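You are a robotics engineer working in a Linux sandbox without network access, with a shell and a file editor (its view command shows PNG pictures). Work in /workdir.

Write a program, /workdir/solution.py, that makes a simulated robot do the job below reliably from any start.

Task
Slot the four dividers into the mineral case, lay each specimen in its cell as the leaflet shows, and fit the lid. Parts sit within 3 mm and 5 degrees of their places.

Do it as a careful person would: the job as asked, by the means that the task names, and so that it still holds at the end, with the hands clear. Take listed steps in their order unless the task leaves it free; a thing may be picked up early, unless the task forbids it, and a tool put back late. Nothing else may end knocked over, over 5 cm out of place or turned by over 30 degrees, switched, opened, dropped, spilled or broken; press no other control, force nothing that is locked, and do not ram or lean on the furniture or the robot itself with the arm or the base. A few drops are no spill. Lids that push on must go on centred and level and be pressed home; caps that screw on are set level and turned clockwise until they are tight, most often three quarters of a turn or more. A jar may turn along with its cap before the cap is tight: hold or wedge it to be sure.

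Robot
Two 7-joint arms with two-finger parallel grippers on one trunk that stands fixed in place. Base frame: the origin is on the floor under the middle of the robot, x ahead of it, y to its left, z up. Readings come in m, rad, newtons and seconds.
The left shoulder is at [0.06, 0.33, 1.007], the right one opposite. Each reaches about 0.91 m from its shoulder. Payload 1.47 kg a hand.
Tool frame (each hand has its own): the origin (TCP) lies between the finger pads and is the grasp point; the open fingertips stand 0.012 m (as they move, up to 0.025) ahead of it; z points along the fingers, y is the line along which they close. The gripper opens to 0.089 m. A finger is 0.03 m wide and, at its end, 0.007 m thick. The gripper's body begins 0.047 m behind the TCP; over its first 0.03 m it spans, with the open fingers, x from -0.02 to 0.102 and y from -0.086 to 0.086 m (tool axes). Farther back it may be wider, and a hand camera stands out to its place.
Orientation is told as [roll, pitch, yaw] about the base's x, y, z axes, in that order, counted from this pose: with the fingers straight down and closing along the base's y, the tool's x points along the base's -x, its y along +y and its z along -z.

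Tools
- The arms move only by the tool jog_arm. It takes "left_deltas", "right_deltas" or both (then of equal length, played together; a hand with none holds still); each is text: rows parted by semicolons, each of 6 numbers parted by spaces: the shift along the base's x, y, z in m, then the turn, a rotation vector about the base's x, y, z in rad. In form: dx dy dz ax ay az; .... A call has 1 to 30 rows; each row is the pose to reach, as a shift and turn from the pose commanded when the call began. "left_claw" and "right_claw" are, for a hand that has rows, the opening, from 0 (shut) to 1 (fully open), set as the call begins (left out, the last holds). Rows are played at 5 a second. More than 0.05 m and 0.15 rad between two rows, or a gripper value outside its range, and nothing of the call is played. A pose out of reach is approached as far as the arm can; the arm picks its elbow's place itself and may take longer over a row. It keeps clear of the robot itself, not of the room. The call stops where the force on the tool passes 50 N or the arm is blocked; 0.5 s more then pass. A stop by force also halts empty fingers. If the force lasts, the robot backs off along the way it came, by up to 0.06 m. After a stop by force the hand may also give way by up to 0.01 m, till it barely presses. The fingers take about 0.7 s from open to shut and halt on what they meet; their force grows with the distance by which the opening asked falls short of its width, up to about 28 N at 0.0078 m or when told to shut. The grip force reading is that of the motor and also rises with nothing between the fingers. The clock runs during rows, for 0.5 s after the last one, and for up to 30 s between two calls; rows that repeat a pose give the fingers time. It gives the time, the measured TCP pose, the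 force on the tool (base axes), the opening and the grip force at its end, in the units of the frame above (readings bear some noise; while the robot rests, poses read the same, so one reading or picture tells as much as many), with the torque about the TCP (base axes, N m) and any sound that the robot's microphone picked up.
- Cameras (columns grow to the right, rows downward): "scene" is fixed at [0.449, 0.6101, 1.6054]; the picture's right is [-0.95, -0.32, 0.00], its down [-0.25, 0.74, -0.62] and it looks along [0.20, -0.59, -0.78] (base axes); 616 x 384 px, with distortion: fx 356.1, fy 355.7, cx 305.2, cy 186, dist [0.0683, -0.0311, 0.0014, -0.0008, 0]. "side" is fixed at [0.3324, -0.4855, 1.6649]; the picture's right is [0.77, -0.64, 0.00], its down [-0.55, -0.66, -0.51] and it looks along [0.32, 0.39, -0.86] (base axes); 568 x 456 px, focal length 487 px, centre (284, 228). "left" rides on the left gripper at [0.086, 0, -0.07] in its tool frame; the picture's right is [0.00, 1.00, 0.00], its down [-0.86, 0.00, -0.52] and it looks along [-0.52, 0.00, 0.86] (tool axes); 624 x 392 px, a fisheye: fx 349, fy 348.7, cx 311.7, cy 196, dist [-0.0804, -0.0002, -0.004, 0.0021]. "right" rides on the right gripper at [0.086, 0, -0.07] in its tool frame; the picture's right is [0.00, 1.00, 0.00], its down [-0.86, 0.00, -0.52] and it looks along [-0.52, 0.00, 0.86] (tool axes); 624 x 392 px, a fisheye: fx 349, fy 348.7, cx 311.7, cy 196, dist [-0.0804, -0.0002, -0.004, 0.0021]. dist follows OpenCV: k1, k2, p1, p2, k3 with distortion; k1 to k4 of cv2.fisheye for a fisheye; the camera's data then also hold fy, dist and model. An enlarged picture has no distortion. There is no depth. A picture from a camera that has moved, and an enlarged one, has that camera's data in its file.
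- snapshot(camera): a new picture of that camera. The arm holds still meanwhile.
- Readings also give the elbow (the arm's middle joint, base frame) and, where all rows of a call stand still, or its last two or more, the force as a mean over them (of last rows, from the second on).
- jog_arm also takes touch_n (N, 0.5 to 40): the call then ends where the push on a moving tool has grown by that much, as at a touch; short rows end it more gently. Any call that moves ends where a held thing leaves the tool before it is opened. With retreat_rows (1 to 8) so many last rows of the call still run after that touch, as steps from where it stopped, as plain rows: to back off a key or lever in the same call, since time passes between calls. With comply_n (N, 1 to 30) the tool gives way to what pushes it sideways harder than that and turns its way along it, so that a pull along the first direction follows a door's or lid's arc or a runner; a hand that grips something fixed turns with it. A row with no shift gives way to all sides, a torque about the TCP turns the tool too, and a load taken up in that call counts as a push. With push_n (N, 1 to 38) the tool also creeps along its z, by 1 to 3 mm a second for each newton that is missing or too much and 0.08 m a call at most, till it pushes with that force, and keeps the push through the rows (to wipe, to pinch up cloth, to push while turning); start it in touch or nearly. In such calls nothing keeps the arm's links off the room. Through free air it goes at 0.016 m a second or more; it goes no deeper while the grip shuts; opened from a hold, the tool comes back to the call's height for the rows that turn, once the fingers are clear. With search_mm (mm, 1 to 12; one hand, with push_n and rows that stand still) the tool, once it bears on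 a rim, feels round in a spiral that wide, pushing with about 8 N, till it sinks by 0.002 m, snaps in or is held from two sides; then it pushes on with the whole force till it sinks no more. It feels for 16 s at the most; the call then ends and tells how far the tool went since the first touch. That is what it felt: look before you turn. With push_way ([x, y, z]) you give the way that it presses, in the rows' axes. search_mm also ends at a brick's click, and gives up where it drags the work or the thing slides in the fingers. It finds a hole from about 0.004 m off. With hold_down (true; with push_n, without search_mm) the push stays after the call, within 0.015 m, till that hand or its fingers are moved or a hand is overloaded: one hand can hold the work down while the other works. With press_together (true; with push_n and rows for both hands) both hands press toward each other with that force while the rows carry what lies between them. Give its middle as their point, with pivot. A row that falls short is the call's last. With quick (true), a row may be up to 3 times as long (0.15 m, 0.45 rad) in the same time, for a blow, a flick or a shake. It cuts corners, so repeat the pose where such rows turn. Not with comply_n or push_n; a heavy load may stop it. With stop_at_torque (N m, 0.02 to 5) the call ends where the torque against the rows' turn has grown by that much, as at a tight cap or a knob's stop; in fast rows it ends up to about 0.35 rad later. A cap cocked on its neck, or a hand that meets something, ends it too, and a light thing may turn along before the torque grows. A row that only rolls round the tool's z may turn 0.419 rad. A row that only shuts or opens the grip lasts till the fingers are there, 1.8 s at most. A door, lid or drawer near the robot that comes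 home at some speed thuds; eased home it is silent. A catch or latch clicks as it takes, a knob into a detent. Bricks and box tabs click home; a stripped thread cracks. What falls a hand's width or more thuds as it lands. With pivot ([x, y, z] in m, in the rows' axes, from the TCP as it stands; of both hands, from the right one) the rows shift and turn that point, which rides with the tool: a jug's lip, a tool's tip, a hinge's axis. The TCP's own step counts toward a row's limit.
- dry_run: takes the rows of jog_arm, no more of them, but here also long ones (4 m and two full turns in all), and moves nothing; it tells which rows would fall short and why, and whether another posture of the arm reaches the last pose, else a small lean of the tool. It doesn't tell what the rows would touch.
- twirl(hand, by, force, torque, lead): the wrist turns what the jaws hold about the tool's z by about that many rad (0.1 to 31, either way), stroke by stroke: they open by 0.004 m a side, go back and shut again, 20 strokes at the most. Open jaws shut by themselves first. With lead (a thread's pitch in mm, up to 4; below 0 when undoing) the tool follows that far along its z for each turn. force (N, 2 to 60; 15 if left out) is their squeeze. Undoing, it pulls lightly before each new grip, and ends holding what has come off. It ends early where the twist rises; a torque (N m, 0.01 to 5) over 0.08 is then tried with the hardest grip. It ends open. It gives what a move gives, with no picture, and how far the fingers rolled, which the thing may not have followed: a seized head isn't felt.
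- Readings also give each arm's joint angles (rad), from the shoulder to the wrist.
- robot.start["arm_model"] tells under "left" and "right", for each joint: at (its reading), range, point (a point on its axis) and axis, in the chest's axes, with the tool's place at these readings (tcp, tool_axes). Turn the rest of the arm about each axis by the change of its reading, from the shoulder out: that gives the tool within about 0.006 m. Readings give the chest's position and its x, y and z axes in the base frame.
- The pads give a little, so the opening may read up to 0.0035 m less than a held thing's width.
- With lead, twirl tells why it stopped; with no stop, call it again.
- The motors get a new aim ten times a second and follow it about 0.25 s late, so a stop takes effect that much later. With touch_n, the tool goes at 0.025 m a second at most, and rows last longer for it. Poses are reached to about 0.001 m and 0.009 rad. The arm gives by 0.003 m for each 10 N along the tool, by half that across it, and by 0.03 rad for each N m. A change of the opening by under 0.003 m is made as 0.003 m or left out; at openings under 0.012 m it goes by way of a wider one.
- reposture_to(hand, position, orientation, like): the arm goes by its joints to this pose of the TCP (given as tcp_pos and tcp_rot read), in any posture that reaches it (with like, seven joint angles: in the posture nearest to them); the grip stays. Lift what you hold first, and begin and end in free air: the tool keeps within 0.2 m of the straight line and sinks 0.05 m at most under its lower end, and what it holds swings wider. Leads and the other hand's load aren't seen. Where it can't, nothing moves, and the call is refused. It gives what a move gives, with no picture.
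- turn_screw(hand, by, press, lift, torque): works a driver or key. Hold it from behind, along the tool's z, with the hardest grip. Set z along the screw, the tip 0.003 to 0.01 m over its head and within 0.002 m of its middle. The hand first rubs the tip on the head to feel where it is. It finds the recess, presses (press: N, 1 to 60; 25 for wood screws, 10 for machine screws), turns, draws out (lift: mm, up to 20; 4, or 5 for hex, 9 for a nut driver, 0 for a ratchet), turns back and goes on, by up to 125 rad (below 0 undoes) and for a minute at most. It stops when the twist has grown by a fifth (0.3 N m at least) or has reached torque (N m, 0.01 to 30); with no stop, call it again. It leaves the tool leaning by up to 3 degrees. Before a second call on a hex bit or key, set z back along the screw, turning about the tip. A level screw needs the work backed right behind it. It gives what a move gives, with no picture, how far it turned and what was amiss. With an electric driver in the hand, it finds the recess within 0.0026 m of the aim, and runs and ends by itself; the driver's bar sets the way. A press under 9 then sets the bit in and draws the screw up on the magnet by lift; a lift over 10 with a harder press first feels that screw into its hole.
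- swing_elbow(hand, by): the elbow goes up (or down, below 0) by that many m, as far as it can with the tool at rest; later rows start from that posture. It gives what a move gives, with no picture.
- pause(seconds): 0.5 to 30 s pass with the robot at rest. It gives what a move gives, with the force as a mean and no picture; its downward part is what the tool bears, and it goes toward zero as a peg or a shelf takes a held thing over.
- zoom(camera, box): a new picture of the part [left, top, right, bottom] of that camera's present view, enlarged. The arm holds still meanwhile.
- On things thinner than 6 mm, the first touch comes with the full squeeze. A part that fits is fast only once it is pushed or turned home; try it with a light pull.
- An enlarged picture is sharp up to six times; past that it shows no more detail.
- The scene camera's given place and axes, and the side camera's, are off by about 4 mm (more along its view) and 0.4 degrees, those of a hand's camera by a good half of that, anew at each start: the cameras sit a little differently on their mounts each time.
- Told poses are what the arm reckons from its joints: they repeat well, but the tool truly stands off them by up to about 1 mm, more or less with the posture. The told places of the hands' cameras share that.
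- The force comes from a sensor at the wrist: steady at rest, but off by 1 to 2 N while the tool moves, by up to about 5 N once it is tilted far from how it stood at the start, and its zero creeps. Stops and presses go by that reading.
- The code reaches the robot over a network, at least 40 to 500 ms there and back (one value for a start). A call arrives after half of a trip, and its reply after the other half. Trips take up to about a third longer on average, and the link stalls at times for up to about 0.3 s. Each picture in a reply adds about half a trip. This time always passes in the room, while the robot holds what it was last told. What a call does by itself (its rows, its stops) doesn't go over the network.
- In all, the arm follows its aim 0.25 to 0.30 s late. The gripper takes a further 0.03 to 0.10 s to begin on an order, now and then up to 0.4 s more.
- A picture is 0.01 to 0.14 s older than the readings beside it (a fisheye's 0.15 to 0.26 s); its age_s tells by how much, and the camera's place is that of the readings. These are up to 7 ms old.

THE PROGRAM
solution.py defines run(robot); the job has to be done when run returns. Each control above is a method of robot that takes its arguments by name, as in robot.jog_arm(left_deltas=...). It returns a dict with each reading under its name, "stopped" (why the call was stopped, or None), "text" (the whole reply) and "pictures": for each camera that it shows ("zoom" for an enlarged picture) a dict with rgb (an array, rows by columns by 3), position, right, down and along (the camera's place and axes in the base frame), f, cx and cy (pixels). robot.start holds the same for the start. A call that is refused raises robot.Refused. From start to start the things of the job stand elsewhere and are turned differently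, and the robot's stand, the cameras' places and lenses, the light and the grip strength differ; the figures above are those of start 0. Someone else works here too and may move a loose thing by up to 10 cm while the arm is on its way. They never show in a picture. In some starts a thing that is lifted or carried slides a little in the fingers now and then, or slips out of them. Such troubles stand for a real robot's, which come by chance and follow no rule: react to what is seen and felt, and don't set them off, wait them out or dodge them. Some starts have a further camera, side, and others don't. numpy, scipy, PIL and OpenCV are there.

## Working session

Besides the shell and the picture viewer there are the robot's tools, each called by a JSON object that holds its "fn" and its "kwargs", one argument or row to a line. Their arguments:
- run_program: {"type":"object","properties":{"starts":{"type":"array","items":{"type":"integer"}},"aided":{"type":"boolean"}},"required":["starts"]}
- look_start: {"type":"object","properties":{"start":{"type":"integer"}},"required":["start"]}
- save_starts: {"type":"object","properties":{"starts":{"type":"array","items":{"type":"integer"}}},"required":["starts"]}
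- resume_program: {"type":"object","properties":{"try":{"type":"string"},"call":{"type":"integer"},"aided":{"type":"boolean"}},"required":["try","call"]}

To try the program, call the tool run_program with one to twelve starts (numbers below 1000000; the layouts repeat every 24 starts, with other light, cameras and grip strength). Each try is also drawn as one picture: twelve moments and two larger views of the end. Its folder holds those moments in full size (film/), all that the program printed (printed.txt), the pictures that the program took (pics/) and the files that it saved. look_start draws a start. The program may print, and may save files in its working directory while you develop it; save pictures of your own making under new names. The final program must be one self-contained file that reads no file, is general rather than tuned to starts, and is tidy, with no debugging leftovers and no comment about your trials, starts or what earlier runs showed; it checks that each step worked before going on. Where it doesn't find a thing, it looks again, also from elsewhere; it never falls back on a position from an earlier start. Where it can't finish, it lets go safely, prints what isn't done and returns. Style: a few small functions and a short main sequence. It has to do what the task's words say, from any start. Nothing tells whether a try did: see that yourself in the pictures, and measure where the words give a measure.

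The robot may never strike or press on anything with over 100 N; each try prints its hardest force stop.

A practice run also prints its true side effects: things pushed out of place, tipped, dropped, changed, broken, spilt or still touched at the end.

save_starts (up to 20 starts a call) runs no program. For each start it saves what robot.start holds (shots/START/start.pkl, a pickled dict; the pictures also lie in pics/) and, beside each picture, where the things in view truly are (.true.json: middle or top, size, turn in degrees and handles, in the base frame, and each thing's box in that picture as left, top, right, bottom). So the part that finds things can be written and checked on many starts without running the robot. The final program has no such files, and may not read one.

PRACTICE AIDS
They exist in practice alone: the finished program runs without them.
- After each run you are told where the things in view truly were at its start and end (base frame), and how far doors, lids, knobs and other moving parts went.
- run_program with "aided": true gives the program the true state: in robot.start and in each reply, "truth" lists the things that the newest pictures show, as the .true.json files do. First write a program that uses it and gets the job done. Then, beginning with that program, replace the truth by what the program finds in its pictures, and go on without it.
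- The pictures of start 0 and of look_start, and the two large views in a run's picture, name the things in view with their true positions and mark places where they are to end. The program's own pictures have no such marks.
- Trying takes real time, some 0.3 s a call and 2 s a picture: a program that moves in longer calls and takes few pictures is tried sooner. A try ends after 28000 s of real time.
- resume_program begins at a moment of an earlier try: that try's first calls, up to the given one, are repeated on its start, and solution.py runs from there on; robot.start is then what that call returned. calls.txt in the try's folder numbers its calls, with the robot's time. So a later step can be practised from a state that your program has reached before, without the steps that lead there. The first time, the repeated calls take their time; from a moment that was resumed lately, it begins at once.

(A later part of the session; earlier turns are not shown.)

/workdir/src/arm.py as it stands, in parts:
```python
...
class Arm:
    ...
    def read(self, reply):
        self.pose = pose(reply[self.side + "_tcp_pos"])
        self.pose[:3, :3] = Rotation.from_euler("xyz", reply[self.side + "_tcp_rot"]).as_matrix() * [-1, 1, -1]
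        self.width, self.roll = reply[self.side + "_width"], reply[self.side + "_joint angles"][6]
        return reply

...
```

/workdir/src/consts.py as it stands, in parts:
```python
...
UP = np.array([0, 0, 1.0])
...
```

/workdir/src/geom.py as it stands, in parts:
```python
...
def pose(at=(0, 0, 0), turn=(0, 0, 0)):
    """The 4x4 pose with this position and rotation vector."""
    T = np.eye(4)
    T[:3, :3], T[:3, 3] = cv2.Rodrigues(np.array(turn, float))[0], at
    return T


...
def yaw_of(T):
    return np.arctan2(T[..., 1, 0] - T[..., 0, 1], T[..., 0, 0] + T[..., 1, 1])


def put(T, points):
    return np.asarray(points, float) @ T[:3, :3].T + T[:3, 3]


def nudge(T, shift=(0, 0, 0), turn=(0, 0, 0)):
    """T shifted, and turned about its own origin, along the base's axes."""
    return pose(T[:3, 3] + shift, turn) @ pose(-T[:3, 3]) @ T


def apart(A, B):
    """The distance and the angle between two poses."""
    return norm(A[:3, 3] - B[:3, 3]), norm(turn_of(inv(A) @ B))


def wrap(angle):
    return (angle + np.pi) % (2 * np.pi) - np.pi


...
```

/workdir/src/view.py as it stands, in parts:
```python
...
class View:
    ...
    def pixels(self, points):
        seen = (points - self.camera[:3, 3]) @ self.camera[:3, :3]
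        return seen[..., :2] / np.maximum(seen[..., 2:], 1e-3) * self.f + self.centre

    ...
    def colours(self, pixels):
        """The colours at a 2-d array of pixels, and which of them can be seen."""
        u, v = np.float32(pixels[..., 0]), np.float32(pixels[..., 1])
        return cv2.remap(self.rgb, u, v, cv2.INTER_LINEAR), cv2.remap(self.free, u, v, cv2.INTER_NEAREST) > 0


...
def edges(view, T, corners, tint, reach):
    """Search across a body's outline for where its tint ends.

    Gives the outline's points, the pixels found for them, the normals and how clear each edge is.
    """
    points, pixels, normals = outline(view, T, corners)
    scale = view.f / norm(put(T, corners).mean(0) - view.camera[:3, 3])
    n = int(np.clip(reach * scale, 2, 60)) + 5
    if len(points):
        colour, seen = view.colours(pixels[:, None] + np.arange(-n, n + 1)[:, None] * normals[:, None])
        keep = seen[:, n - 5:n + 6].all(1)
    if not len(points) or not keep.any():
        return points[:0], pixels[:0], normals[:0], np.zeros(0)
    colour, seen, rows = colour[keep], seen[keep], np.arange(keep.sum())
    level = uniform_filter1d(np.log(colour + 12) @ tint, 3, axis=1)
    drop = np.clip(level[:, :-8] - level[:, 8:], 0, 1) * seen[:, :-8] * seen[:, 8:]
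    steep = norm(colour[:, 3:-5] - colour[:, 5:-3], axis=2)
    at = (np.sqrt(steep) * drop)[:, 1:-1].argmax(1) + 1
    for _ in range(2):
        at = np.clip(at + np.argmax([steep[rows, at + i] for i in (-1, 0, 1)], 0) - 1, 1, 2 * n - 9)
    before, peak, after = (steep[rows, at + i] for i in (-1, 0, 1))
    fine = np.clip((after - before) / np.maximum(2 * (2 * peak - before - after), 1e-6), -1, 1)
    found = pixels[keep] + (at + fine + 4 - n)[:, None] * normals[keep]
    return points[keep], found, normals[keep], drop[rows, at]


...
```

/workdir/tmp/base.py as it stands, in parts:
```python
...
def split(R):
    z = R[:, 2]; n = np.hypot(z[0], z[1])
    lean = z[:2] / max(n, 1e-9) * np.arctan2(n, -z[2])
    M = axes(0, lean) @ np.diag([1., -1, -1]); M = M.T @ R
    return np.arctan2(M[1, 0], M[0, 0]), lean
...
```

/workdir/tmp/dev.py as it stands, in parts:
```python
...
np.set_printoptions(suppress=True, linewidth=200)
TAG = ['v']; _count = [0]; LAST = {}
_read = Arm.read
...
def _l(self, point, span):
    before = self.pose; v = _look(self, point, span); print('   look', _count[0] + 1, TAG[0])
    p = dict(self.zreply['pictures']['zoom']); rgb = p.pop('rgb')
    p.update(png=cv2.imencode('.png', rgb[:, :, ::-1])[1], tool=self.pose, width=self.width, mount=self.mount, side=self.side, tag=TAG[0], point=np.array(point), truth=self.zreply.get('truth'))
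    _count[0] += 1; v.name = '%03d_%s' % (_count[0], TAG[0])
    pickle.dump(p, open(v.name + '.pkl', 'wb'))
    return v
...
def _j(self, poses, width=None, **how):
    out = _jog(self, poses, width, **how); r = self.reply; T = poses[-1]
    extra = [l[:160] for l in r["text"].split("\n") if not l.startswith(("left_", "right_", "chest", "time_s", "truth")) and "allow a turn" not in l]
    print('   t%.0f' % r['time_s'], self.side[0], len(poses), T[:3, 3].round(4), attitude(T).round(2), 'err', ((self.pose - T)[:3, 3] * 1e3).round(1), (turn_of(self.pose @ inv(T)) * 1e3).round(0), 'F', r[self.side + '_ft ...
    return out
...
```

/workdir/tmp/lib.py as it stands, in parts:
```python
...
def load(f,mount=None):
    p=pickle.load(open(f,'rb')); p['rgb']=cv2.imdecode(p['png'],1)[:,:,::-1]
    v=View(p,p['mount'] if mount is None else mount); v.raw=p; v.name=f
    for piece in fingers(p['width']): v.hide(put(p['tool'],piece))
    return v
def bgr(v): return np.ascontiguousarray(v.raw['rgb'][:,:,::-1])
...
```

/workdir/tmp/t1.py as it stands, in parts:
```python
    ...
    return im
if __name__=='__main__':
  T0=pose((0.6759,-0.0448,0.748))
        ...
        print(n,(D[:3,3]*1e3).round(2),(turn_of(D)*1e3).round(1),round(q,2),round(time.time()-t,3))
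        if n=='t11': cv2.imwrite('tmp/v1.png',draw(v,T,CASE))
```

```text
   t308 r 12 [ 0.6879 -0.1644  0.8293] [ 2.08  0.16 -0.27] err [0.2 0.7 0.6] [-4.  6.  3.] F [-0.4, -0.1, 0.0] w 0.0889 0.2 q567 [-0.157, 0.922, -1.644]   
   look 47 obsidian
   t320 r 48 [ 0.7092 -0.2194  0.8253] [-1.09 -0.1   0.44] err [ 0.2 -0.6 -0.3] [ 3. -1. -1.] F [-0.7, -0.1, 0.0] w 0.0889 0.2 q567 [0.817, 1.335, 0.784]   
   look 48 obsidian
   t326 r 23 [ 0.6122 -0.2625  0.831 ] [0.02 0.3  0.04] err [-0.1 -0.6  0.4] [ 2. -2.  0.] F [0.0, -0.1, 0.0] w 0.0889 0.0 q567 [0.468, 0.398, -0.237]   
   look 49 calcite
   t331 r 22 [ 0.6283 -0.2196  0.8217] [ 1.05  0.07 -0.55] err [-0.5  0.2 -0.1] [3. 3. 3.] F [-0.4, -0.1, 0.1] w 0.0889 0.1 q567 [-0.171, 1.005, -0.602]   
   look 50 calcite
   t336 r 20 [ 0.6206 -0.2375  0.8293] [ 2.27  0.14 -0.29] err [ 0.1  0.  -0.3] [-1.  3. -3.] F [-0.9, -0.3, 0.0] w 0.0889 0.0 q567 [-0.222, 0.763, -1.848]   
   look 51 calcite
   t348 r 50 [ 0.637  -0.2939  0.8254] [-1.11 -0.05  0.45] err [-0.2  0.4  1. ] [0. 1. 6.] F [-0.6, 0.1, 0.0] w 0.0889 0.1 q567 [0.836, 1.21, 0.546]   
   look 52 calcite
   t354 r 25 [ 0.3  -0.62  1.06] [-0.9  0.   0. ] err [ 0.1 -0.3  0.1] [ 3. -4. -3.] F [-0.5, 0.0, -0.1] w 0.0889 0.0 q567 [-0.401, 1.459, 0.403]

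start 11: the program ran to its end; ended at 341 s after 123 calls; force stops 0; side effects: none; picture: runs/011_start11/film.png
truly, at the start (base frame, m): mineral case middle [0.675, 0.055, 0.767], turned -90.0 degrees; long divider middle [0.55, 0.32, 0.76], turned -90.0 degrees; short divider middle [0.77, -0.21, 0.76], turned -90.0 degrees; long divider middle [0.59, 0.32, 0.76], turned -90.0 degrees; short divider middle [0.81, -0.21, 0.76], turned -90.0 degrees; jasper specimen middle [0.638, -0.245, 0.759], turned 27.0 degrees; malachite specimen middle [0.564, -0.135, 0.759], turned -63.0 degrees; quartz specimen middle [0.723, -0.348, 0.754], turned 153.0 degrees; sodalite specimen middle [0.701, -0.283, 0.759], turned -113.0 degrees; sulphur specimen middle [0.564, -0.195, 0.759], turned -106.0 degrees; amethyst specimen middle [0.581, -0.35, 0.753], turned -154.0 degrees; rhodonite specimen middle [0.578, -0.255, 0.759], turned 67.0 degrees; obsidian specimen middle [0.731, -0.171, 0.759], turned -29.0 degrees; calcite specimen middle [0.725, -0.226, 0.759], turned 177.0 degrees; glazed case lid middle [0.73, 0.325, 0.764], turned -90.0 degrees; blue craft board middle [0.685, 0.055, 0.748], turned -90.0 degrees
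truly, at the end (base frame, m): mineral case middle [0.675, 0.055, 0.767], turned -90.0 degrees; long divider middle [0.55, 0.32, 0.76], turned -90.0 degrees; short divider middle [0.77, -0.21, 0.76], turned -90.0 degrees; long divider middle [0.59, 0.32, 0.76], turned -90.0 degrees; short divider middle [0.81, -0.21, 0.76], turned -90.0 degrees; jasper specimen middle [0.638, -0.245, 0.759], turned 27.0 degrees; malachite specimen middle [0.564, -0.135, 0.759], turned -63.0 degrees; quartz specimen middle [0.723, -0.348, 0.754], turned 153.0 degrees; sodalite specimen middle [0.701, -0.283, 0.759], turned -113.0 degrees; sulphur specimen middle [0.564, -0.195, 0.759], turned -106.0 degrees; amethyst specimen middle [0.581, -0.35, 0.753], turned -154.0 degrees; rhodonite specimen middle [0.578, -0.255, 0.759], turned 67.0 degrees; obsidian specimen middle [0.731, -0.171, 0.759], turned -29.0 degrees; calcite specimen middle [0.725, -0.226, 0.759], turned 177.0 degrees; glazed case lid middle [0.73, 0.325, 0.764], turned -90.0 degrees
, -0.3, 0.0] w 0.0887 0.2 q567 [-0.665, 0.806, -1.525]   
   look 39 amethyst
   t251 r 51 [ 0.5805 -0.3842  0.8196] [-1.32  0.02  0.45] err [-0.3  0.5 -0.5] [-2. -3.  5.] F [0.4, 0.0, 0.3] w 0.0887 0.0 q567 [0.452, 0.927, 0.752]   
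   look 40 amethyst
   t257 r 27 [ 0.5579 -0.2575  0.8311] [0.25 0.3  0.04] err [-0.9 -0.4  0.2] [ 7.  3. -7.] F [-0.1, 0.0, 0.2] w 0.0887 0.1 q567 [-0.148, 0.295, 0.01]   
   look 41 rhodonite
   t262 r 24 [ 0.5726 -0.2146  0.8218] [ 1.38  0.08 -0.54] err [ 1.2 -0.8 -0.5] [2. 0. 4.] F [0.2, -0.4, 0.1] w 0.0887 0.0 q567 [-0.791, 1.14, -0.485]   
   look 42 rhodonite
   t266 r 17 [ 0.5661 -0.2329  0.8296] [ 2.26  0.14 -0.28] err [0.2 0.1 0.9] [-1.  4. -1.] F [0.3, -0.2, 0.0] w 0.0887 0.1 q567 [-0.681, 0.829, -1.489]   
   look 43 rhodonite
   t279 r 57 [ 0.5826 -0.289   0.8256] [-1.72 -0.06  0.45] err [-0.1 -0.2  1.1] [-2. -6.  2.] F [0.2, -0.2, 0.3] w 0.0887 0.1 q567 [0.464, 0.942, 1.342]   
   look 44 rhodonite
   t287 r 34 [ 0.7111 -0.1751  0.8311] [0.41 0.29 0.07] err [-1.2  0.4  0.1] [1. 6. 1.] F [0.2, -0.3, 0.1] w 0.0887 0.0 q567 [-0.283, 0.578, 0.0]   
   look 45 obsidian
   t293 r 23 [ 0.7417 -0.2099  0.8221] [-0.68 -0.13  0.54] err [ 0.4 -1.1  0.4] [-7. -4. -5.] F [0.3, -0.1, -0.1] w 0.0887 0.0 q567 [0.229, 1.347, 0.653]   
   look 46 obsidian
   t298 r 21 [ 0.7284 -0.196   0.8296] [-1.97  0.03  0.31] err [ 0.  -0.7 -0.6] [ 1. -6. -3.] F [0.0, -0.2, -0.1] w 0.0887 0.1 q567 [0.335, 1.005, 1.906]   
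   look 47 obsidian
   t310 r 56 [ 0.7227 -0.1377  0.8256] [ 1.89  0.1  -0.44] err [0.7 0.5 0. ] [-5.  2.  5.] F [-0.3, -0.3, -0.2] w 0.0887 0.1 q567 [-0.709, 1.403, -1.26]   
   look 48 obsidian
   t316 r 24 [ 0.7046 -0.2281  0.831 ] [0.59 0.3  0.05] err [-0.6  0.7  0.1] [-1. -6. -4.] F [0.3, 0.0, -0.1] w 0.0887 0.1 q567 [-0.34, 0.534, -0.202]   
   look 49 calcite
   t321 r 22 [ 0.7187 -0.1856  0.8218] [ 1.6   0.08 -0.54] err [ 1.  -0.5 -0.2] [ 6.  5. -4.] F [0.3, -0.3, -0.3] w 0.0887 0.2 q567 [-0.73, 1.396, -0.969]   
   look 50 calcite
   t324 r 12 [ 0.7131 -0.2038  0.8296] [ 2.11  0.15 -0.28] err [0.6 0.  0.2] [-1.  2.  2.] F [0.3, -0.3, -0.3] w 0.0887 0.1 q567 [-0.684, 1.08, -1.48]   
   look 51 calcite
   t335 r 49 [ 0.7311 -0.2597  0.8256] [-1.13 -0.07  0.44] err [-0.7 -0.2  0.4] [-3.  1. -3.] F [-0.1, -0.2, 0.2] w 0.0887 0.0 q567 [0.326, 1.237, 0.986]   
   look 52 calcite
   t341 r 29 [ 0.3  -0.62  1.06] [-0.9  0.   0. ] err [ 0.5 -1.2 -0.2] [ 7. -3.  1.] F [0.1, -0.2, -0.1] w 0.0887 0.1 q567 [-0.021, 1.37, 0.04]

start 16: the program ran to its end; ended at 355 s after 122 calls; force stops 0; side effects: none; picture: runs/011_start16/film.png
truly, at the start (base frame, m): mineral case middle [0.725, -0.145, 0.767], turned -90.0 degrees; long divider middle [0.6, 0.12, 0.76], turned -90.0 degrees; short divider middle [0.82, -0.41, 0.76], turned -90.0 degrees; long divider middle [0.64, 0.12, 0.76], turned -90.0 degrees; short divider middle [0.86, -0.41, 0.76], turned -90.0 degrees; jasper specimen middle [0.719, -0.558, 0.751], turned -95.0 degrees; malachite specimen middle [0.614, -0.335, 0.759], turned -63.0 degrees; quartz specimen middle [0.631, -0.546, 0.755], turned -13.0 degrees; sodalite specimen middle [0.786, -0.545, 0.755], turned -99.0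 degrees; sulphur specimen middle [0.679, -0.357, 0.759], turned 128.0 degrees; amethyst specimen middle [0.624, -0.481, 0.759], turned -75.0 degrees; rhodonite specimen middle [0.613, -0.41, 0.759], turned -104.0 degrees; obsidian specimen middle [0.689, -0.46, 0.759], turned -171.0 degrees; calcite specimen middle [0.748, -0.48, 0.759], turned 37.0 degrees; glazed case lid middle [0.813, 0.195, 0.764], turned 105.0 degrees; blue craft board middle [0.735, -0.145, 0.748], turned -90.0 degrees
truly, at the end (base frame, m): mineral case middle [0.725, -0.145, 0.767], turned -90.0 degrees; long divider middle [0.6, 0.12, 0.76], turned -90.0 degrees; short divider middle [0.82, -0.41, 0.76], turned -90.0 degrees; long divider middle [0.64, 0.12, 0.76], turned -90.0 degrees; short divider middle [0.86, -0.41, 0.76], turned -90.0 degrees; jasper specimen middle [0.719, -0.558, 0.751], turned -95.0 degrees; malachite specimen middle [0.614, -0.335, 0.759], turned -63.0 degrees; quartz specimen middle [0.631, -0.546, 0.755], turned -13.0 degrees; sodalite specimen middle [0.786, -0.545, 0.755], turned -99.0 degrees; sulphur specimen middle [0.679, -0.357, 0.759], turned 128.0 degrees; amethyst specimen middle [0.624, -0.481, 0.759], turned -75.0 degrees; rhodonite specimen middle [0.613, -0.41, 0.759], turned -104.0 degrees; obsidian specimen middle [0.689, -0.46, 0.759], turned -171.0 degrees; calcite specimen middle [0.748, -0.48, 0.759], turned 37.0 degrees; glazed case lid middle [0.813, 0.195, 0.764], turned 105.0 degrees; folded teal t-shirt middle [1.015, -0.53, 0.771], turned -89.0 degrees
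6.] F [0.0, 0.1, -0.1] w 0.0888 0.0 q567 [0.494, 1.047, 1.154]   
   look 40 amethyst
   t274 r 26 [ 0.5929 -0.4079  0.8308] [-0.45  0.3  -0.04] err [-0.3 -0.3  0.2] [ 2.  1. -2.] F [0.2, 0.0, -0.2] w 0.0888 0.1 q567 [-0.07, 0.332, 0.354]   
   look 41 rhodonite
   t279 r 23 [ 0.6073 -0.4503  0.8215] [-1.56  0.08  0.54] err [ 0.4  0.1 -0.1] [-2.  4.  1.] F [0.4, 0.2, -0.2] w 0.0888 0.0 q567 [0.525, 1.065, 0.855]   
   look 42 rhodonite
   t283 r 11 [ 0.6016 -0.4324  0.8292] [-1.97  0.14  0.28] err [ 0.5 -0.5 -0.1] [-0. -4.  2.] F [0.0, 0.0, -0.3] w 0.0888 0.1 q567 [0.436, 0.77, 1.375]   
   look 43 rhodonite
   t294 r 48 [ 0.6185 -0.3763  0.8253] [ 1.21 -0.06 -0.45] err [-0.  -0.1  0.2] [-2. -2. -4.] F [0.3, -0.2, -0.3] w 0.0888 0.0 q567 [-0.665, 1.086, -0.74]   
   look 44 rhodonite
   t301 r 29 [ 0.669  -0.4567  0.8308] [-0.52  0.29 -0.06] err [-0.   1.   0.1] [-1. -3.  5.] F [0.4, 0.0, -0.5] w 0.0888 0.1 q567 [-0.11, 0.456, 0.386]   
   look 45 obsidian
   t307 r 27 [ 0.6983 -0.4206  0.8217] [ 0.89 -0.11 -0.54] err [ 0.6 -0.4 -0.1] [-1.  3. -3.] F [0.4, 0.2, -0.2] w 0.0888 0.0 q567 [-0.661, 1.286, -0.579]   
   look 46 obsidian
   t312 r 18 [ 0.6858 -0.4351  0.8292] [ 1.92  0.04 -0.31] err [-0.3  0.5 -0. ] [-3.  3. -3.] F [0.2, -0.1, 0.1] w 0.0888 0.0 q567 [-0.651, 1.004, -1.613]   
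   look 47 obsidian
   t324 r 54 [ 0.6818 -0.4935  0.8252] [-1.81  0.09  0.44] err [-0.9 -0.7 -0.4] [-1. -0.  1.] F [0.4, 0.3, -0.3] w 0.0888 0.0 q567 [0.468, 1.166, 1.192]   
   look 48 obsidian
   t332 r 31 [ 0.7284 -0.4754  0.8308] [ 0.03  0.29 -0.06] err [-0.   0.4 -0.6] [5. 3. 6.] F [-0.2, -0.1, -0.5] w 0.0888 0.1 q567 [-0.148, 0.593, -0.161]   
   look 49 calcite
   t338 r 25 [ 0.7529 -0.4394  0.8214] [ 1.28 -0.06 -0.55] err [-0.1  0.3 -0.8] [-3. -1.  4.] F [0.3, 0.1, 0.2] w 0.0888 0.0 q567 [-0.632, 1.332, -1.072]   
   look 50 calcite
   t341 r 10 [ 0.7457 -0.455   0.8292] [ 1.6   0.03 -0.31] err [0.  0.8 0.1] [ 5.  4. -1.] F [0.0, 0.1, -0.8] w 0.0888 0.1 q567 [-0.538, 1.124, -1.45]   
   look 51 calcite
   t353 r 48 [ 0.7389 -0.5131  0.8252] [-1.53  0.13  0.43] err [-0.7 -0.  -0.3] [-2. -3.  4.] F [0.4, -0.2, -0.5] w 0.0888 0.0 q567 [0.393, 1.306, 1.005]   
   look 52 calcite
   t355 r 25 [ 0.3  -0.62  1.06] [-0.9  0.   0. ] err [ 437.8  107.4 -128.4] [ 459.    8. -613.] F [0.4, 0.2, -0.3] w 0.0888 0.1 q567 [0.36, 1.639, 1.141]  fell short ['right hand out of reach, approached as far as the arm can: row 5 (row 5: the arm is stretched; short by 0.036 m and 0.0 rad)']
```

```bash
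cd /workdir; python3 - <<'E'
s=open('/workdir/tmp/dev.py').read()
s=s.replace("TAG = ['v']","""_logf = open('log.txt', 'w'); _print = print
def log(*a): _print(*a, file=_logf, flush=True)
def print(*a): _print(*a); log('>>', *a)
TAG = ['v']""").replace("    print('   t","    log('   t").replace("; print('   look","; log('   look")
open('/workdir/tmp/dev.py','w').write(s)
E
grep -h "^mount" runs/01[01]_*/printed.txt | cut -c1-110; grep -h "^case" runs/011_*/printed.txt | awk '{print $(NF-4)}' | sort | head -8 | tr '\n' ' '; grep -c "fell short" runs/011_*/printed.txt | tr '\n' ' '
cat > tmp/seg.py <<'E'
exec(open('/workdir/tmp/lib.py').read())
NAMES='jasper malachite quartz sodalite sulphur amethyst rhodonite obsidian calcite'.split()
def silhouette(view, point):
    """The contour of the specimen at a point, in pixels."""
    scale = view.f / norm(point - view.camera[:3, 3]) * 0.0003
    grid = np.dstack(np.meshgrid(np.arange(-90, 91), np.arange(-90, 91)))
    colour, seen = view.colours(view.pixels(point) + grid * scale)
    radius = norm(grid, axis=2) * 0.0003
    marks = np.select([~seen, radius < 0.007, radius < 0.015, radius < 0.024], [0, 1, 3, 2]).astype(np.uint8)
    level = np.log(colour + 12); grey = level.mean(2, keepdims=True)
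    picture = np.uint8(np.clip(128 + 45 * (grey - 4.5) + 170 * (level - grey), 0, 255))
    cv2.setRNGSeed(0)
    cv2.grabCut(picture, marks, None, np.zeros((1, 65)), np.zeros((1, 65)), 3, cv2.GC_INIT_WITH_MASK)
    mask = cv2.morphologyEx(marks & 1, cv2.MORPH_OPEN, cv2.getStructuringElement(cv2.MORPH_ELLIPSE, (7, 7)))
    contour = max(cv2.findContours(mask, cv2.RETR_EXTERNAL, cv2.CHAIN_APPROX_NONE)[0], key=len)[:, 0]
    return view.pixels(point) + (contour - 90) * scale
if __name__=='__main__':
    ims=[];t=time.time()
    for n in NAMES:
        fs=sorted(glob.glob(f'runs/011_*/0*_{n}.pkl'))
        for f in fs[NAMES.index(n)%4::3][:16]:
            v=load(f); c=silhouette(v,v.raw['point']); im=bgr(v); cv2.polylines(im,[np.int32(c)],True,(0,255,0),3); ims.append(im[60:-60,60:-60])
    print((time.time()-t)/len(ims)); grid(ims,16,'tmp/v1.png',.24)
E
python3 tmp/seg.py
```

```text
mount [ 1.44 -1.18  1.49 -0.79  1.4   5.2   1.74  0.65 -1.35  3.81 -0.63 -6.79] rms 0.27293042329762757
mount [ 0.82  0.56 -2.31  0.43  1.26 -1.69  1.07  0.35  0.53  0.81 -0.87  1.12] rms 0.2786827042910881
mount [ 0.2   0.72  4.25 -0.57 -3.63  4.41  0.1   0.45 -0.51  4.14 -1.77 -1.38] rms 0.3100716077261854
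mount [-0.11  2.    2.06  2.61  1.37 -1.99  0.65  0.26 -0.02  2.1  -1.33 -0.46] rms 0.22792983934910951
mount [-0.1   1.96  0.58  2.98 -1.97  7.59  0.87  0.51 -0.96  4.73  1.51 -5.8 ] rms 0.28801028723575584
mount [-0.97 -1.17 -0.34 -2.7  -3.65 -0.62  0.67  0.21 -0.1   0.06  0.65  3.26] rms 0.25278844923850363
mount [ 0.06  0.56 -0.77 -0.19  0.09  5.23 -0.92  0.19 -2.33  3.72  3.91 -6.46] rms 0.23935351904854915
mount [ 1.21  1.3  -1.21  1.29  0.71 -0.84 -0.39  0.1   0.95  1.37  1.03 -1.27] rms 0.34344252250713075
mount [-0.61  0.53 -3.82 -2.84 -0.44  3.87  0.36  0.87 -2.38  3.23  1.68 -2.83] rms 0.21798827149928166
mount [ 1.51 -0.8  -1.52  0.92  1.12 -0.45 -0.14 -0.53 -2.41  2.91  1.66 -1.31] rms 0.24777283362433042
mount [ 3.41 -0.63  0.56  1.62 -2.33  4.53  0.91  0.5  -1.62  3.97  0.69 -2.98] rms 0.40769990570739795
mount [-0.25  1.3  -2.59  0.45 -2.7  -2.    0.55  0.52  0.31  0.38 -0.59  2.67] rms 0.20284693360107992
mount [-0.38 -0.78  0.94  0.69  2.57  5.45 -0.16  0.63 -0.07  5.53  0.9  -8.71] rms 0.24137478680691368
mount [ 0.96 -0.61 -9.14  0.78 -0.47 -0.11  0.33  0.16 -1.14  3.8  -0.95 -0.04] rms 0.38529341601774464
mount [ 1.23 -2.36 -0.84  0.76 -3.02  0.97  0.94  0.44 -1.29  2.12  1.21  1.54] rms 0.30342448704530045
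mount [ 0.11 -2.66 -0.02  1.1  -1.03 -1.46  0.91  0.11 -0.59  2.67  0.25  1.93] rms 0.3113770655254229
mount [-1.16  0.02 -0.43  2.05  1.4   3.19  1.54  0.3  -1.91  3.93  0.15 -2.36] rms 0.21351594999147017
mount [-2.94 -0.77  0.73 -2.12  1.94  0.13  0.92  0.51  0.09 -0.13  0.89  2.06] rms 0.1625460843057541
mount [-1.5   0.87 -0.34  0.07  0.64  7.02  1.09  0.49 -1.38  2.83 -0.07 -4.45] rms 0.16692548340992963
mount [-1.37 -0.   -1.49  2.03  3.31  1.38  1.4  -0.36 -0.13  0.64 -0.84 -0.04] rms 0.22051926007699568
mount [-0.01 -1.41 -0.62  3.99 -0.84  3.28 -0.02  0.29 -0.91  3.4   0.54 -7.  ] rms 0.2387627298553527
mount [-0.1  -0.25  1.55  3.66  1.74 -2.37 -0.04  0.44 -0.93  0.88  0.66  2.11] rms 0.23130610000082397
mount [ 2.15 -1.18 -0.51 -1.8  -0.7   4.6   0.09 -1.11 -1.5   1.35 -0.61 -4.19] rms 0.24872180797887417
mount [-1.1  -1.98 -1.43 -0.86  0.68  0.94  0.16 -0.5  -1.22  2.84 -0.79  0.27] rms 0.2985763240368315
mount [-0.51 -1.06 -3.5  -2.1   2.07  5.78  0.9   0.32 -1.07  4.37 -0.42 -5.69] rms 0.2140069645914467
mount [-0.78  2.42  2.82  1.26 -0.2   0.12  0.61  1.14  0.    4.12  0.88  1.49] rms 0.29207498495167983
0.74 0.77 0.77 0.77 0.78 0.78 0.78 0.78 runs/011_start1/printed.txt:0 runs/011_start10/printed.txt:0 runs/011_start11/printed.txt:0 runs/011_start16/printed.txt:1 runs/011_start2/printed.txt:0 runs/011_start3/printed.txt:0 runs/011_start4/printed.txt:0 runs/011_start5/printed.txt:0 runs/011_start6/printed.txt:0 runs/011_start7/printed.txt:0 runs/011_start8/printed.txt:0 runs/011_start9/printed.txt:1 0.04759111202938456
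```

View /workdir/tmp/v1.png

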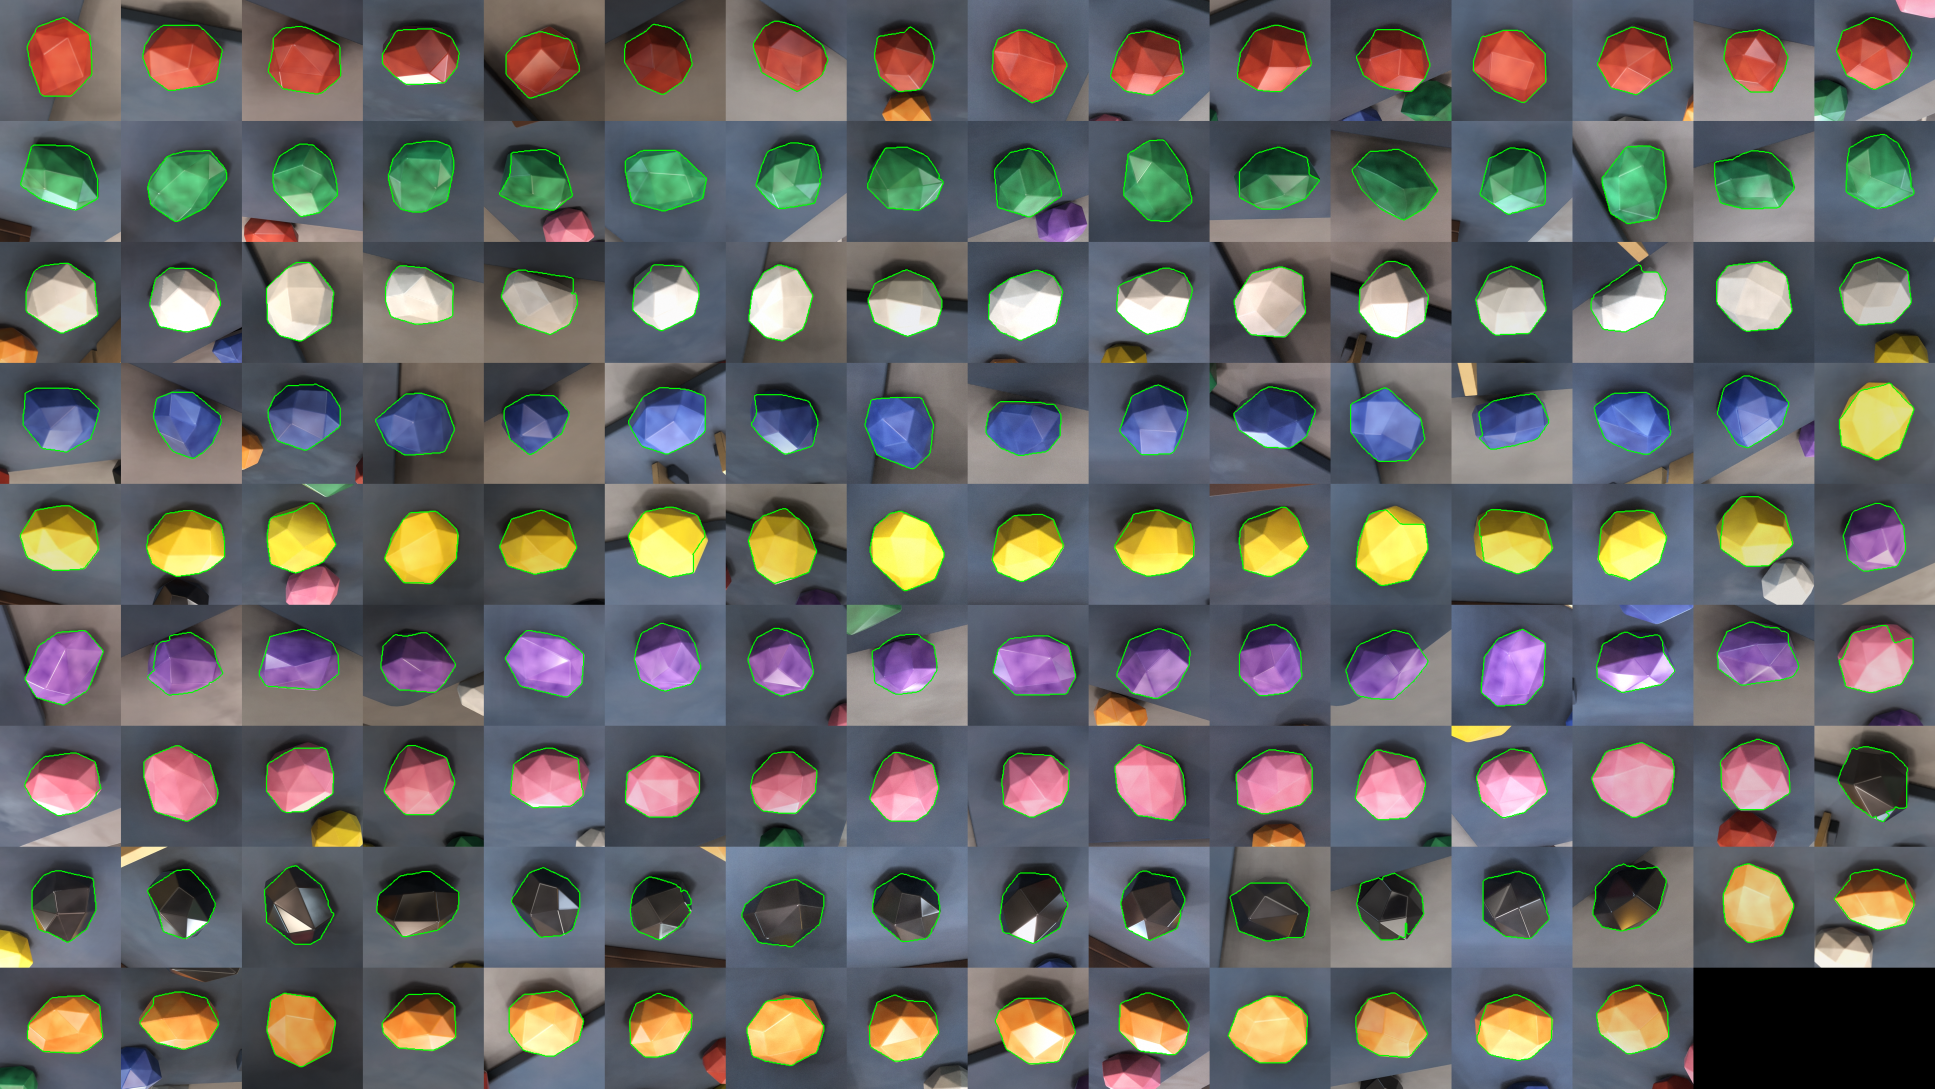

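```bash
cd /workdir; cat > tmp/model1.py <<'E'
exec(open('/workdir/tmp/seg.py').read().split("if __name__")[0])
YAW0=dict(malachite=-63,sulphur=-113,obsidian=-66,rhodonite=-104,calcite=-107,quartz=-107,amethyst=-102,jasper=-85,sodalite=-113)
data={}
for n in NAMES:
    data[n]=[]
    for d in sorted(glob.glob('runs/01[01]_start*')):
        tr=pickle.load(open(d+'/truth.pkl','rb')).get(n+' specimen')
        if tr is None: continue
        vs=[]
        for f in sorted(glob.glob(f'{d}/0*_{n}.pkl')):
            v=load(f); c=silhouette(v,v.raw['point'])
            a=np.arange(120)*np.pi/60; dirs=np.c_[np.cos(a),np.sin(a)]
            ex=c[(c@dirs.T).argmax(0)]
            ac=np.c_[dirs,-((ex-v.centre)*dirs).sum(1)/v.f]@v.camera[:3,:3].T; ac/=norm(ac,axis=1,keepdims=True)
            vs.append(dict(f=f,n=ac,d=ac@v.camera[:3,3],cam=v.camera))
        data[n].append(dict(run=d,truth=tr,views=vs))
pickle.dump(data,open('tmp/sil.pkl','wb'))
E
python3 tmp/model1.py; grep sodalite tmp/summ.txt | awk '{print $3,$4,$5,$9,$10}' | sort | tr '\n' ';'; echo; for n in jasper quartz; do grep $n tmp/summ.txt | awk '{print $3,$4,$9,$10}' | sort | uniq -c | sort -rn | head -4; done
```

```text
[0.571, -0.358, 0.759] -154.0 0;[0.622, -0.354, 0.751] 52.0 0;[0.643, -0.357, 0.759] -69.0 0;[0.678, -0.294, 0.759] -18.0 0;[0.684, -0.366, 0.759] -63.0 0;[0.685, -0.431, 0.759] -96.0 0;[0.699, -0.329, 0.759] -86.0 0;[0.7, -0.376, 0.759] -31.0 0;[0.701, -0.283, 0.759] -113.0 0;[0.701, -0.283, 0.759] -113.0 0;[0.701, -0.283, 0.759] -113.0 0;[0.708, -0.139, 0.759] -103.0 0;[0.712, -0.263, 0.759] -91.0 0;[0.713, -0.371, 0.759] -49.0 0;[0.718, -0.404, 0.759] 142.0 0;[0.721, -0.399, 0.754] 131.0 30;[0.726, -0.272, 0.759] -158.0 0;[0.736, -0.346, 0.755] -137.0 40;[0.762, -0.332, 0.759] 9.0 0;[0.779, -0.335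, 0.759] 164.0 0;[0.781, -0.45, 0.751] 9.0 0;[0.782, -0.445, 0.756] 29.0 35;[0.785, -0.384, 0.759] -11.0 0;[0.786, -0.545, 0.755] -99.0 24;
      1 [0.734, -0.397, 17.0 34
      1 [0.719, -0.558, -95.0 0
      1 [0.716, -0.398, -115.0 0
      1 [0.685, -0.347, -176.0 27
      2 [0.701, -0.209, -107.0 0
      1 [0.787, -0.397, 171.0 42
      1 [0.765, -0.348, 116.0 19
      1 [0.732, -0.194, 160.0 0
```

```bash
cd /workdir; cat > tmp/model2.py <<'E'
exec(open('/workdir/tmp/seg.py').read().split("if __name__")[0])
YAW0=dict(malachite=-63,sulphur=-113,obsidian=-66,rhodonite=-104,calcite=-107,quartz=-107,amethyst=-102,jasper=-85,sodalite=-113)
data=pickle.load(open('tmp/sil.pkl','rb'))
def fib(n):
    i=np.arange(n)+.5; z=1-2*i/n; a=np.pi*(1+5**.5)*i; r=np.sqrt(1-z*z); return np.c_[r*np.cos(a),r*np.sin(a),z]
def pose_step(V,inst,sig,free):
    # instance pose + per-view shift
    T=inst['T']; nv=len(inst['views']); A=[];b=[];W=[]
    for k,v in enumerate(inst['views']):
        P=put(T,V); i=(v['n']@P.T).argmax(1); r=(v['n']*(P[i]+v['s'])).sum(1)-v['d']
        J=np.zeros((len(r),6+3*nv)); J[:,:3]=v['n']; J[:,3:6]=np.cross(P[i]-T[:3,3],v['n']); J[:,6+3*k:9+3*k]=v['n']
        A.append(J);b.append(r);W.append(1/(1+(r/sig)**2)**2/sig**2/10); v['r']=r; v['i']=i
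    A,b,W=np.vstack(A),np.concatenate(b),np.concatenate(W)
    pri=np.r_[[1/.01**2]*3,[1/(.3 if free else 1e-5)**2]*2,1/.1**2,[1/.0004**2]*(3*nv)]
    x0=np.r_[np.zeros(6),np.concatenate([v['s'] for v in inst['views']])]
    x=-np.linalg.solve(A.T*W@A+np.diag(pri),A.T@(W*b)+pri*x0)
    inst['T']=nudge(T,x[:3],x[3:6])
    for k,v in enumerate(inst['views']): v['s']=v['s']+x[6+3*k:9+3*k]
def local(insts):
    N=np.vstack([v['n']@i['T'][:3,:3] for i in insts for v in i['views']])
    D=np.concatenate([v['d']-v['n']@(i['T'][:3,3]+v['s']) for i in insts for v in i['views']])
    return N,D
def vert_step(V,N,D,sig):
    i=(N@V.T).argmax(1); r=(N*V[i]).sum(1)-D; w=1/(1+(r/sig)**2)**2
    for k in range(len(V)):
        m=i==k
        if m.sum(): V[k]-=np.linalg.solve(N[m].T*w[m]@N[m]+.05*np.eye(3),N[m].T@(w[m]*r[m]))
    return r
def cost(V,N,D,sig): r=(N@V.T).max(1)-D; return (r*r/(r*r+sig*sig)).sum()
if __name__=='__main__':
  out={}
  for n in NAMES:
    insts=[i for i in data[n] if i['truth']['tilt']==0]
    for i in insts:
        i['T']=pose(i['truth']['centre'],(0,0,np.radians(i['truth']['yaw']-YAW0[n])))
        for v in i['views']: v['s']=np.zeros(3)
    V=fib(70)*[.015,.018,.011]
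    for it in range(60):
        sig=max(.0002,.002*.93**it)
        for i in insts:
            T=i['T']; pose_step(V,i,sig,False)
            if it<8: i['T'][:3,:3]=T[:3,:3]
        N,D=local(insts); r=vert_step(V,N,D,sig)
        if it>15 and it%2==0:
            for _ in range(5):
                c0=cost(V,N,D,sig); cs=[cost(np.delete(V,k,0),N,D,sig)-c0 for k in range(len(V))]
                if min(cs)<len(N)*.004: V=np.delete(V,np.argmin(cs),0)
    dy=[np.degrees(wrap(yaw_of(i['T'])-np.radians(i['truth']['yaw']-YAW0[n]))) for i in insts]
    print(n,len(insts),len(V),'med r',round(np.median(abs(r))*1e3,3),'out',(abs(r)>.0005).mean().round(3),'dyaw',np.round(dy,1),'z',np.round(np.sort(V[:,2])[[0,1,2,3,4,5,-4,-3,-2,-1]]*1e3,1))
    out[n]=V
  pickle.dump((out,data),open('tmp/mod2.pkl','wb'))
E
time python3 tmp/model2.py
```

```text
jasper 11 31 med r 0.077 out 0.063 dyaw [-0.6 -0.5 -0.4 -0.7 -0.3 -0.1  0.1 -0.8  0.4  0.3  0.4] z [-10.4  -9.9  -9.8  -6.6  -6.5  -6.3  10.7  11.   11.9  11.9]
malachite 12 31 med r 0.075 out 0.053 dyaw [-0.1 -0.8  0.3 -0.3 -0.1  0.4 -0.3 -0.6  1.5  0.1 -0.6  0.1] z [-11.2 -11.1 -10.3 -10.2 -10.2 -10.   10.   10.1  10.2  11.2]
quartz 8 34 med r 0.058 out 0.038 dyaw [-0.2 -0.1 -0.3  0.4 -0.1  0.2 -0.1 -0.1] z [-10.5 -10.4 -10.3 -10.2 -10.1 -10.    9.8  10.   10.5  10.8]
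sodalite 9 33 med r 0.072 out 0.049 dyaw [-0.2 -0.   0.4 -0.  -0.5 -0.3 -0.   0.3  1.2] z [-11.7 -10.   -9.9  -9.4  -9.2  -7.2  10.1  10.5  11.3  11.3]
sulphur 11 30 med r 0.076 out 0.062 dyaw [-0.2 -1.6  0.4  0.2  0.   0.6 -0.3 -0.   0.   0.3 -0.5] z [-10.4 -10.1 -10.1 -10.   -9.8  -7.5   9.5   9.8  10.1  10.2]
amethyst 10 32 med r 0.066 out 0.026 dyaw [-0.6  0.1 -0.7  0.7 -0.1 -0.1 -0.1  0.3  0.4  0.4] z [-10.7 -10.6 -10.2 -10.2 -10.2 -10.1   9.2   9.4  10.2  10.9]
rhodonite 12 32 med r 0.066 out 0.057 dyaw [-0.5 -0.3 -0.4 -0.   0.7 -0.2  0.5 -0.3  0.7  0.3 -0.4 -0.2] z [-10.2 -10.2 -10.2 -10.1  -9.9  -7.3   9.4   9.5   9.9  10.5]
obsidian 11 30 med r 0.073 out 0.073 dyaw [ 0.7 -0.3 -0.3 -0.6 -0.1  0.2  0.2  0.2 -0.5  1.1  0.3] z [-10.7 -10.4 -10.3 -10.1  -9.9  -9.8  10.1  11.2  11.4  11.4]
calcite 12 30 med r 0.081 out 0.066 dyaw [ 1.1 -0.6  1.2 -0.7  0.2  0.9  0.4  0.9  0.4 -0.2 -0.5  0.1] z [-10.3 -10.2 -10.2 -10.2 -10.1  -9.9   9.5  10.   10.3  10.7]
real	0m20.017s
user	0m33.423s
sys	0m0.040s
```

```bash
cd /workdir; python3 - <<'E'
s=open('/workdir/src/view.py').read()
s=s.replace('''    level = uniform_filter1d(np.log(colour + 12) @ tint, 3, axis=1)
    drop = np.clip(level[:, :-8] - level[:, 8:], 0, 1) * seen[:, :-8] * seen[:, 8:]
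''','''    level = uniform_filter1d(np.log(colour + 12), 3, axis=1)
    change = level[:, :-8] - level[:, 8:]
    drop = np.clip(3 * norm(change, axis=2) if tint is None else change @ tint, 0, 1) * seen[:, :-8] * seen[:, 8:]
''').replace("for where its tint ends.","for where its tint ends, or any colour if it has none.")
open('/workdir/src/view.py','w').write(s)
E
cat > tmp/model3.py <<'E'
exec(open('/workdir/tmp/model2.py').read().split("if __name__")[0])
mods,data=pickle.load(open('tmp/mod2.pkl','rb'))
ROT=Rotation.random(30000,random_state=1).as_matrix()
def search(V,inst):
    N=np.vstack([v['n'][::4] for v in inst['views']]); D=np.concatenate([v['d'][::4] for v in inst['views']])
    H=np.concatenate([(N@R@V.T).max(2) for R in np.array_split(ROT,20)])
    t=(D-H)@np.linalg.pinv(N).T; r=H+t@N.T-D; c=np.minimum(abs(r),.001).mean(1)
    best=[]
    for k in np.argsort(c)[:12]:
        T=np.eye(4);T[:3,:3]=ROT[k];T[:3,3]=t[k]; inst['T']=T
        for v in inst['views']: v['s']=np.zeros(3)
        for it in range(15): pose_step(V,inst,max(.0002,.001*.8**it),True)
        best.append((np.mean([np.minimum(abs(v['r']),.0005).mean() for v in inst['views']]),inst['T'],[v['s'] for v in inst['views']]))
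    best.sort(key=lambda b:b[0]); inst['T']=best[0][1]
    for v,s in zip(inst['views'],best[0][2]): v['s']=s
    other=[b[0] for b in best if apart(b[1],best[0][1])[1]>.2]
    return best[0][0],(other or [9])[0]
def creases(v,T,V,im):
    h=ConvexHull(V); P=put(T,V); cam=put(inv(T),v.camera[:3,3]); px=v.pixels(P)
    for s,e in zip(h.simplices,h.equations):
        if e[:3]@cam+e[3]>0: cv2.polylines(im,[np.int32(px[s]*16)],True,(0,255,0),1,cv2.LINE_AA,4)
    return im
if __name__=='__main__':
  ims=[]
  for n in NAMES:
    V=mods[n]; insts=data[n]
    for i in insts:
        if i['truth']['tilt']:
            a,b=search(V,i); print('  ',n,i['run'][-7:],'tilt',i['truth']['tilt'],round(np.degrees(np.arccos(i['T'][2,2])),1),round(a*1e3,3),round(b*1e3,3))
    views={v['f']:load(v['f']) for i in insts for v in i['views']}
    for rnd in range(6):
        for i in insts:
            for v in i['views']:
                w=views[v['f']]; p,f,nn,cl=edges(w,nudge(i['T'],v['s']),V,None,.0007 if rnd<3 else .0004); k=cl>.3; f,nn=f[k],nn[k]
                ac=np.c_[nn,-((f-w.centre)*nn).sum(1)/w.f]@w.camera[:3,:3].T; ac/=norm(ac,axis=1,keepdims=True)
                v['n'],v['d'],v['p']=ac,ac@w.camera[:3,3],p[k]
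                # barycentric weights of each outline point on its edge
                d=V[None,:,:]-p[k][:,None,:]; u=d/np.maximum(norm(d,axis=2,keepdims=True),1e-9); c=np.einsum('pik,pjk->pij',u,u).reshape(len(d),-1).argmin(1)
                a,b=c//len(V),c%len(V); la,lb=norm(V[a]-p[k],axis=1),norm(V[b]-p[k],axis=1)
                B=np.zeros((len(d),len(V))); B[np.arange(len(d)),a]=lb/(la+lb); B[np.arange(len(d)),b]+=la/(la+lb); v['B']=B
        for it in range(3):
            # joint Gauss-Newton on vertices, poses and view shifts
            nV=len(V)*3; off=nV; rows=[];R=[];pri=[1/.002**2]*nV; x0=[0]*nV
            total=nV+sum(6+3*len(i['views']) for i in insts); Hs=np.zeros((total,total)); g=np.zeros(total); allr=[]
            for i in insts:
                T=i['T']; free=i['truth']['tilt']>0; pri+=[1/.01**2]*3+[1/(.3 if free else .003)**2]*2+[1/.03**2]; tl=np.cross(UP,T[:3,2])*(not free); x0+=[0,0,0,tl[0],tl[1],0]
                for k,v in enumerate(i['views']):
                    P=put(T,v['B']@V); r=(v['n']*(P+v['s'])).sum(1)-v['d']; allr.append(r)
                    J=np.c_[(v['B'][:,:,None]*(v['n']@T[:3,:3])[:,None,:]).reshape(len(r),-1),v['n'],np.cross(P-T[:3,3],v['n']),v['n']]
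                    w=1/(1+(r/.00015)**2)**2/.00015**2/3; ix=np.r_[:nV,off:off+6,off+6+3*k:off+9+3*k]
                    Hs[np.ix_(ix,ix)]+=J.T*w@J; g[ix]+=J.T@(w*r); pri+=[1/.0004**2]*3; x0+=list(v['s'])
                off+=6+3*len(i['views'])
            x=-np.linalg.solve(Hs+np.diag(pri),g+np.array(pri)*x0); V=V+x[:nV].reshape(-1,3); off=nV
            for i in insts:
                i['T']=nudge(i['T'],x[off:off+3],x[off+3:off+6]); off+=6
                for v in i['views']: v['s']=v['s']+x[off:off+3]; off+=3
        V=V[ConvexHull(V).vertices]
        while rnd<5:
            stick=[(ConvexHull(np.delete(V,k,0)).equations@np.r_[V[k],1]).max() for k in range(len(V))]
            if min(stick)>.00022: break
            V=np.delete(V,np.argmin(stick),0)
    r=np.concatenate(allr); print(n,len(V),'med',round(np.median(abs(r))*1e3,3),'out',(abs(r)>.0003).mean().round(3),'z',np.round(np.sort(V[:,2])*1e3,1))
    mods[n]=V
    for i in insts[:2]:
        for v in i['views'][:2]: ims.append(creases(views[v['f']],nudge(i['T'],v['s']),V,bgr(views[v['f']]))[100:-100,100:-100])
  pickle.dump((mods,data),open('tmp/mod3.pkl','wb')); grid(ims,8,'tmp/v1.png',.56)
E
time python3 tmp/model3.py
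```

```text
Traceback (most recent call last):
  File "/workdir/tmp/model3.py", line 1, in <module>
    exec(open('/workdir/tmp/model2.py').read().split("if __name__")[0])
    ~~~~^^^^^^^^^^^^^^^^^^^^^^^^^^^^^^^^^^^^^^^^^^^^^^^^^^^^^^^^^^^^^^^
  File "<string>", line 1
    exec(open('/workdir/tmp/seg.py').read().split("
                                                  ^
SyntaxError: unterminated string literal (detected at line 1)

real	0m0.029s
user	0m0.022s
sys	0m0.007s
```

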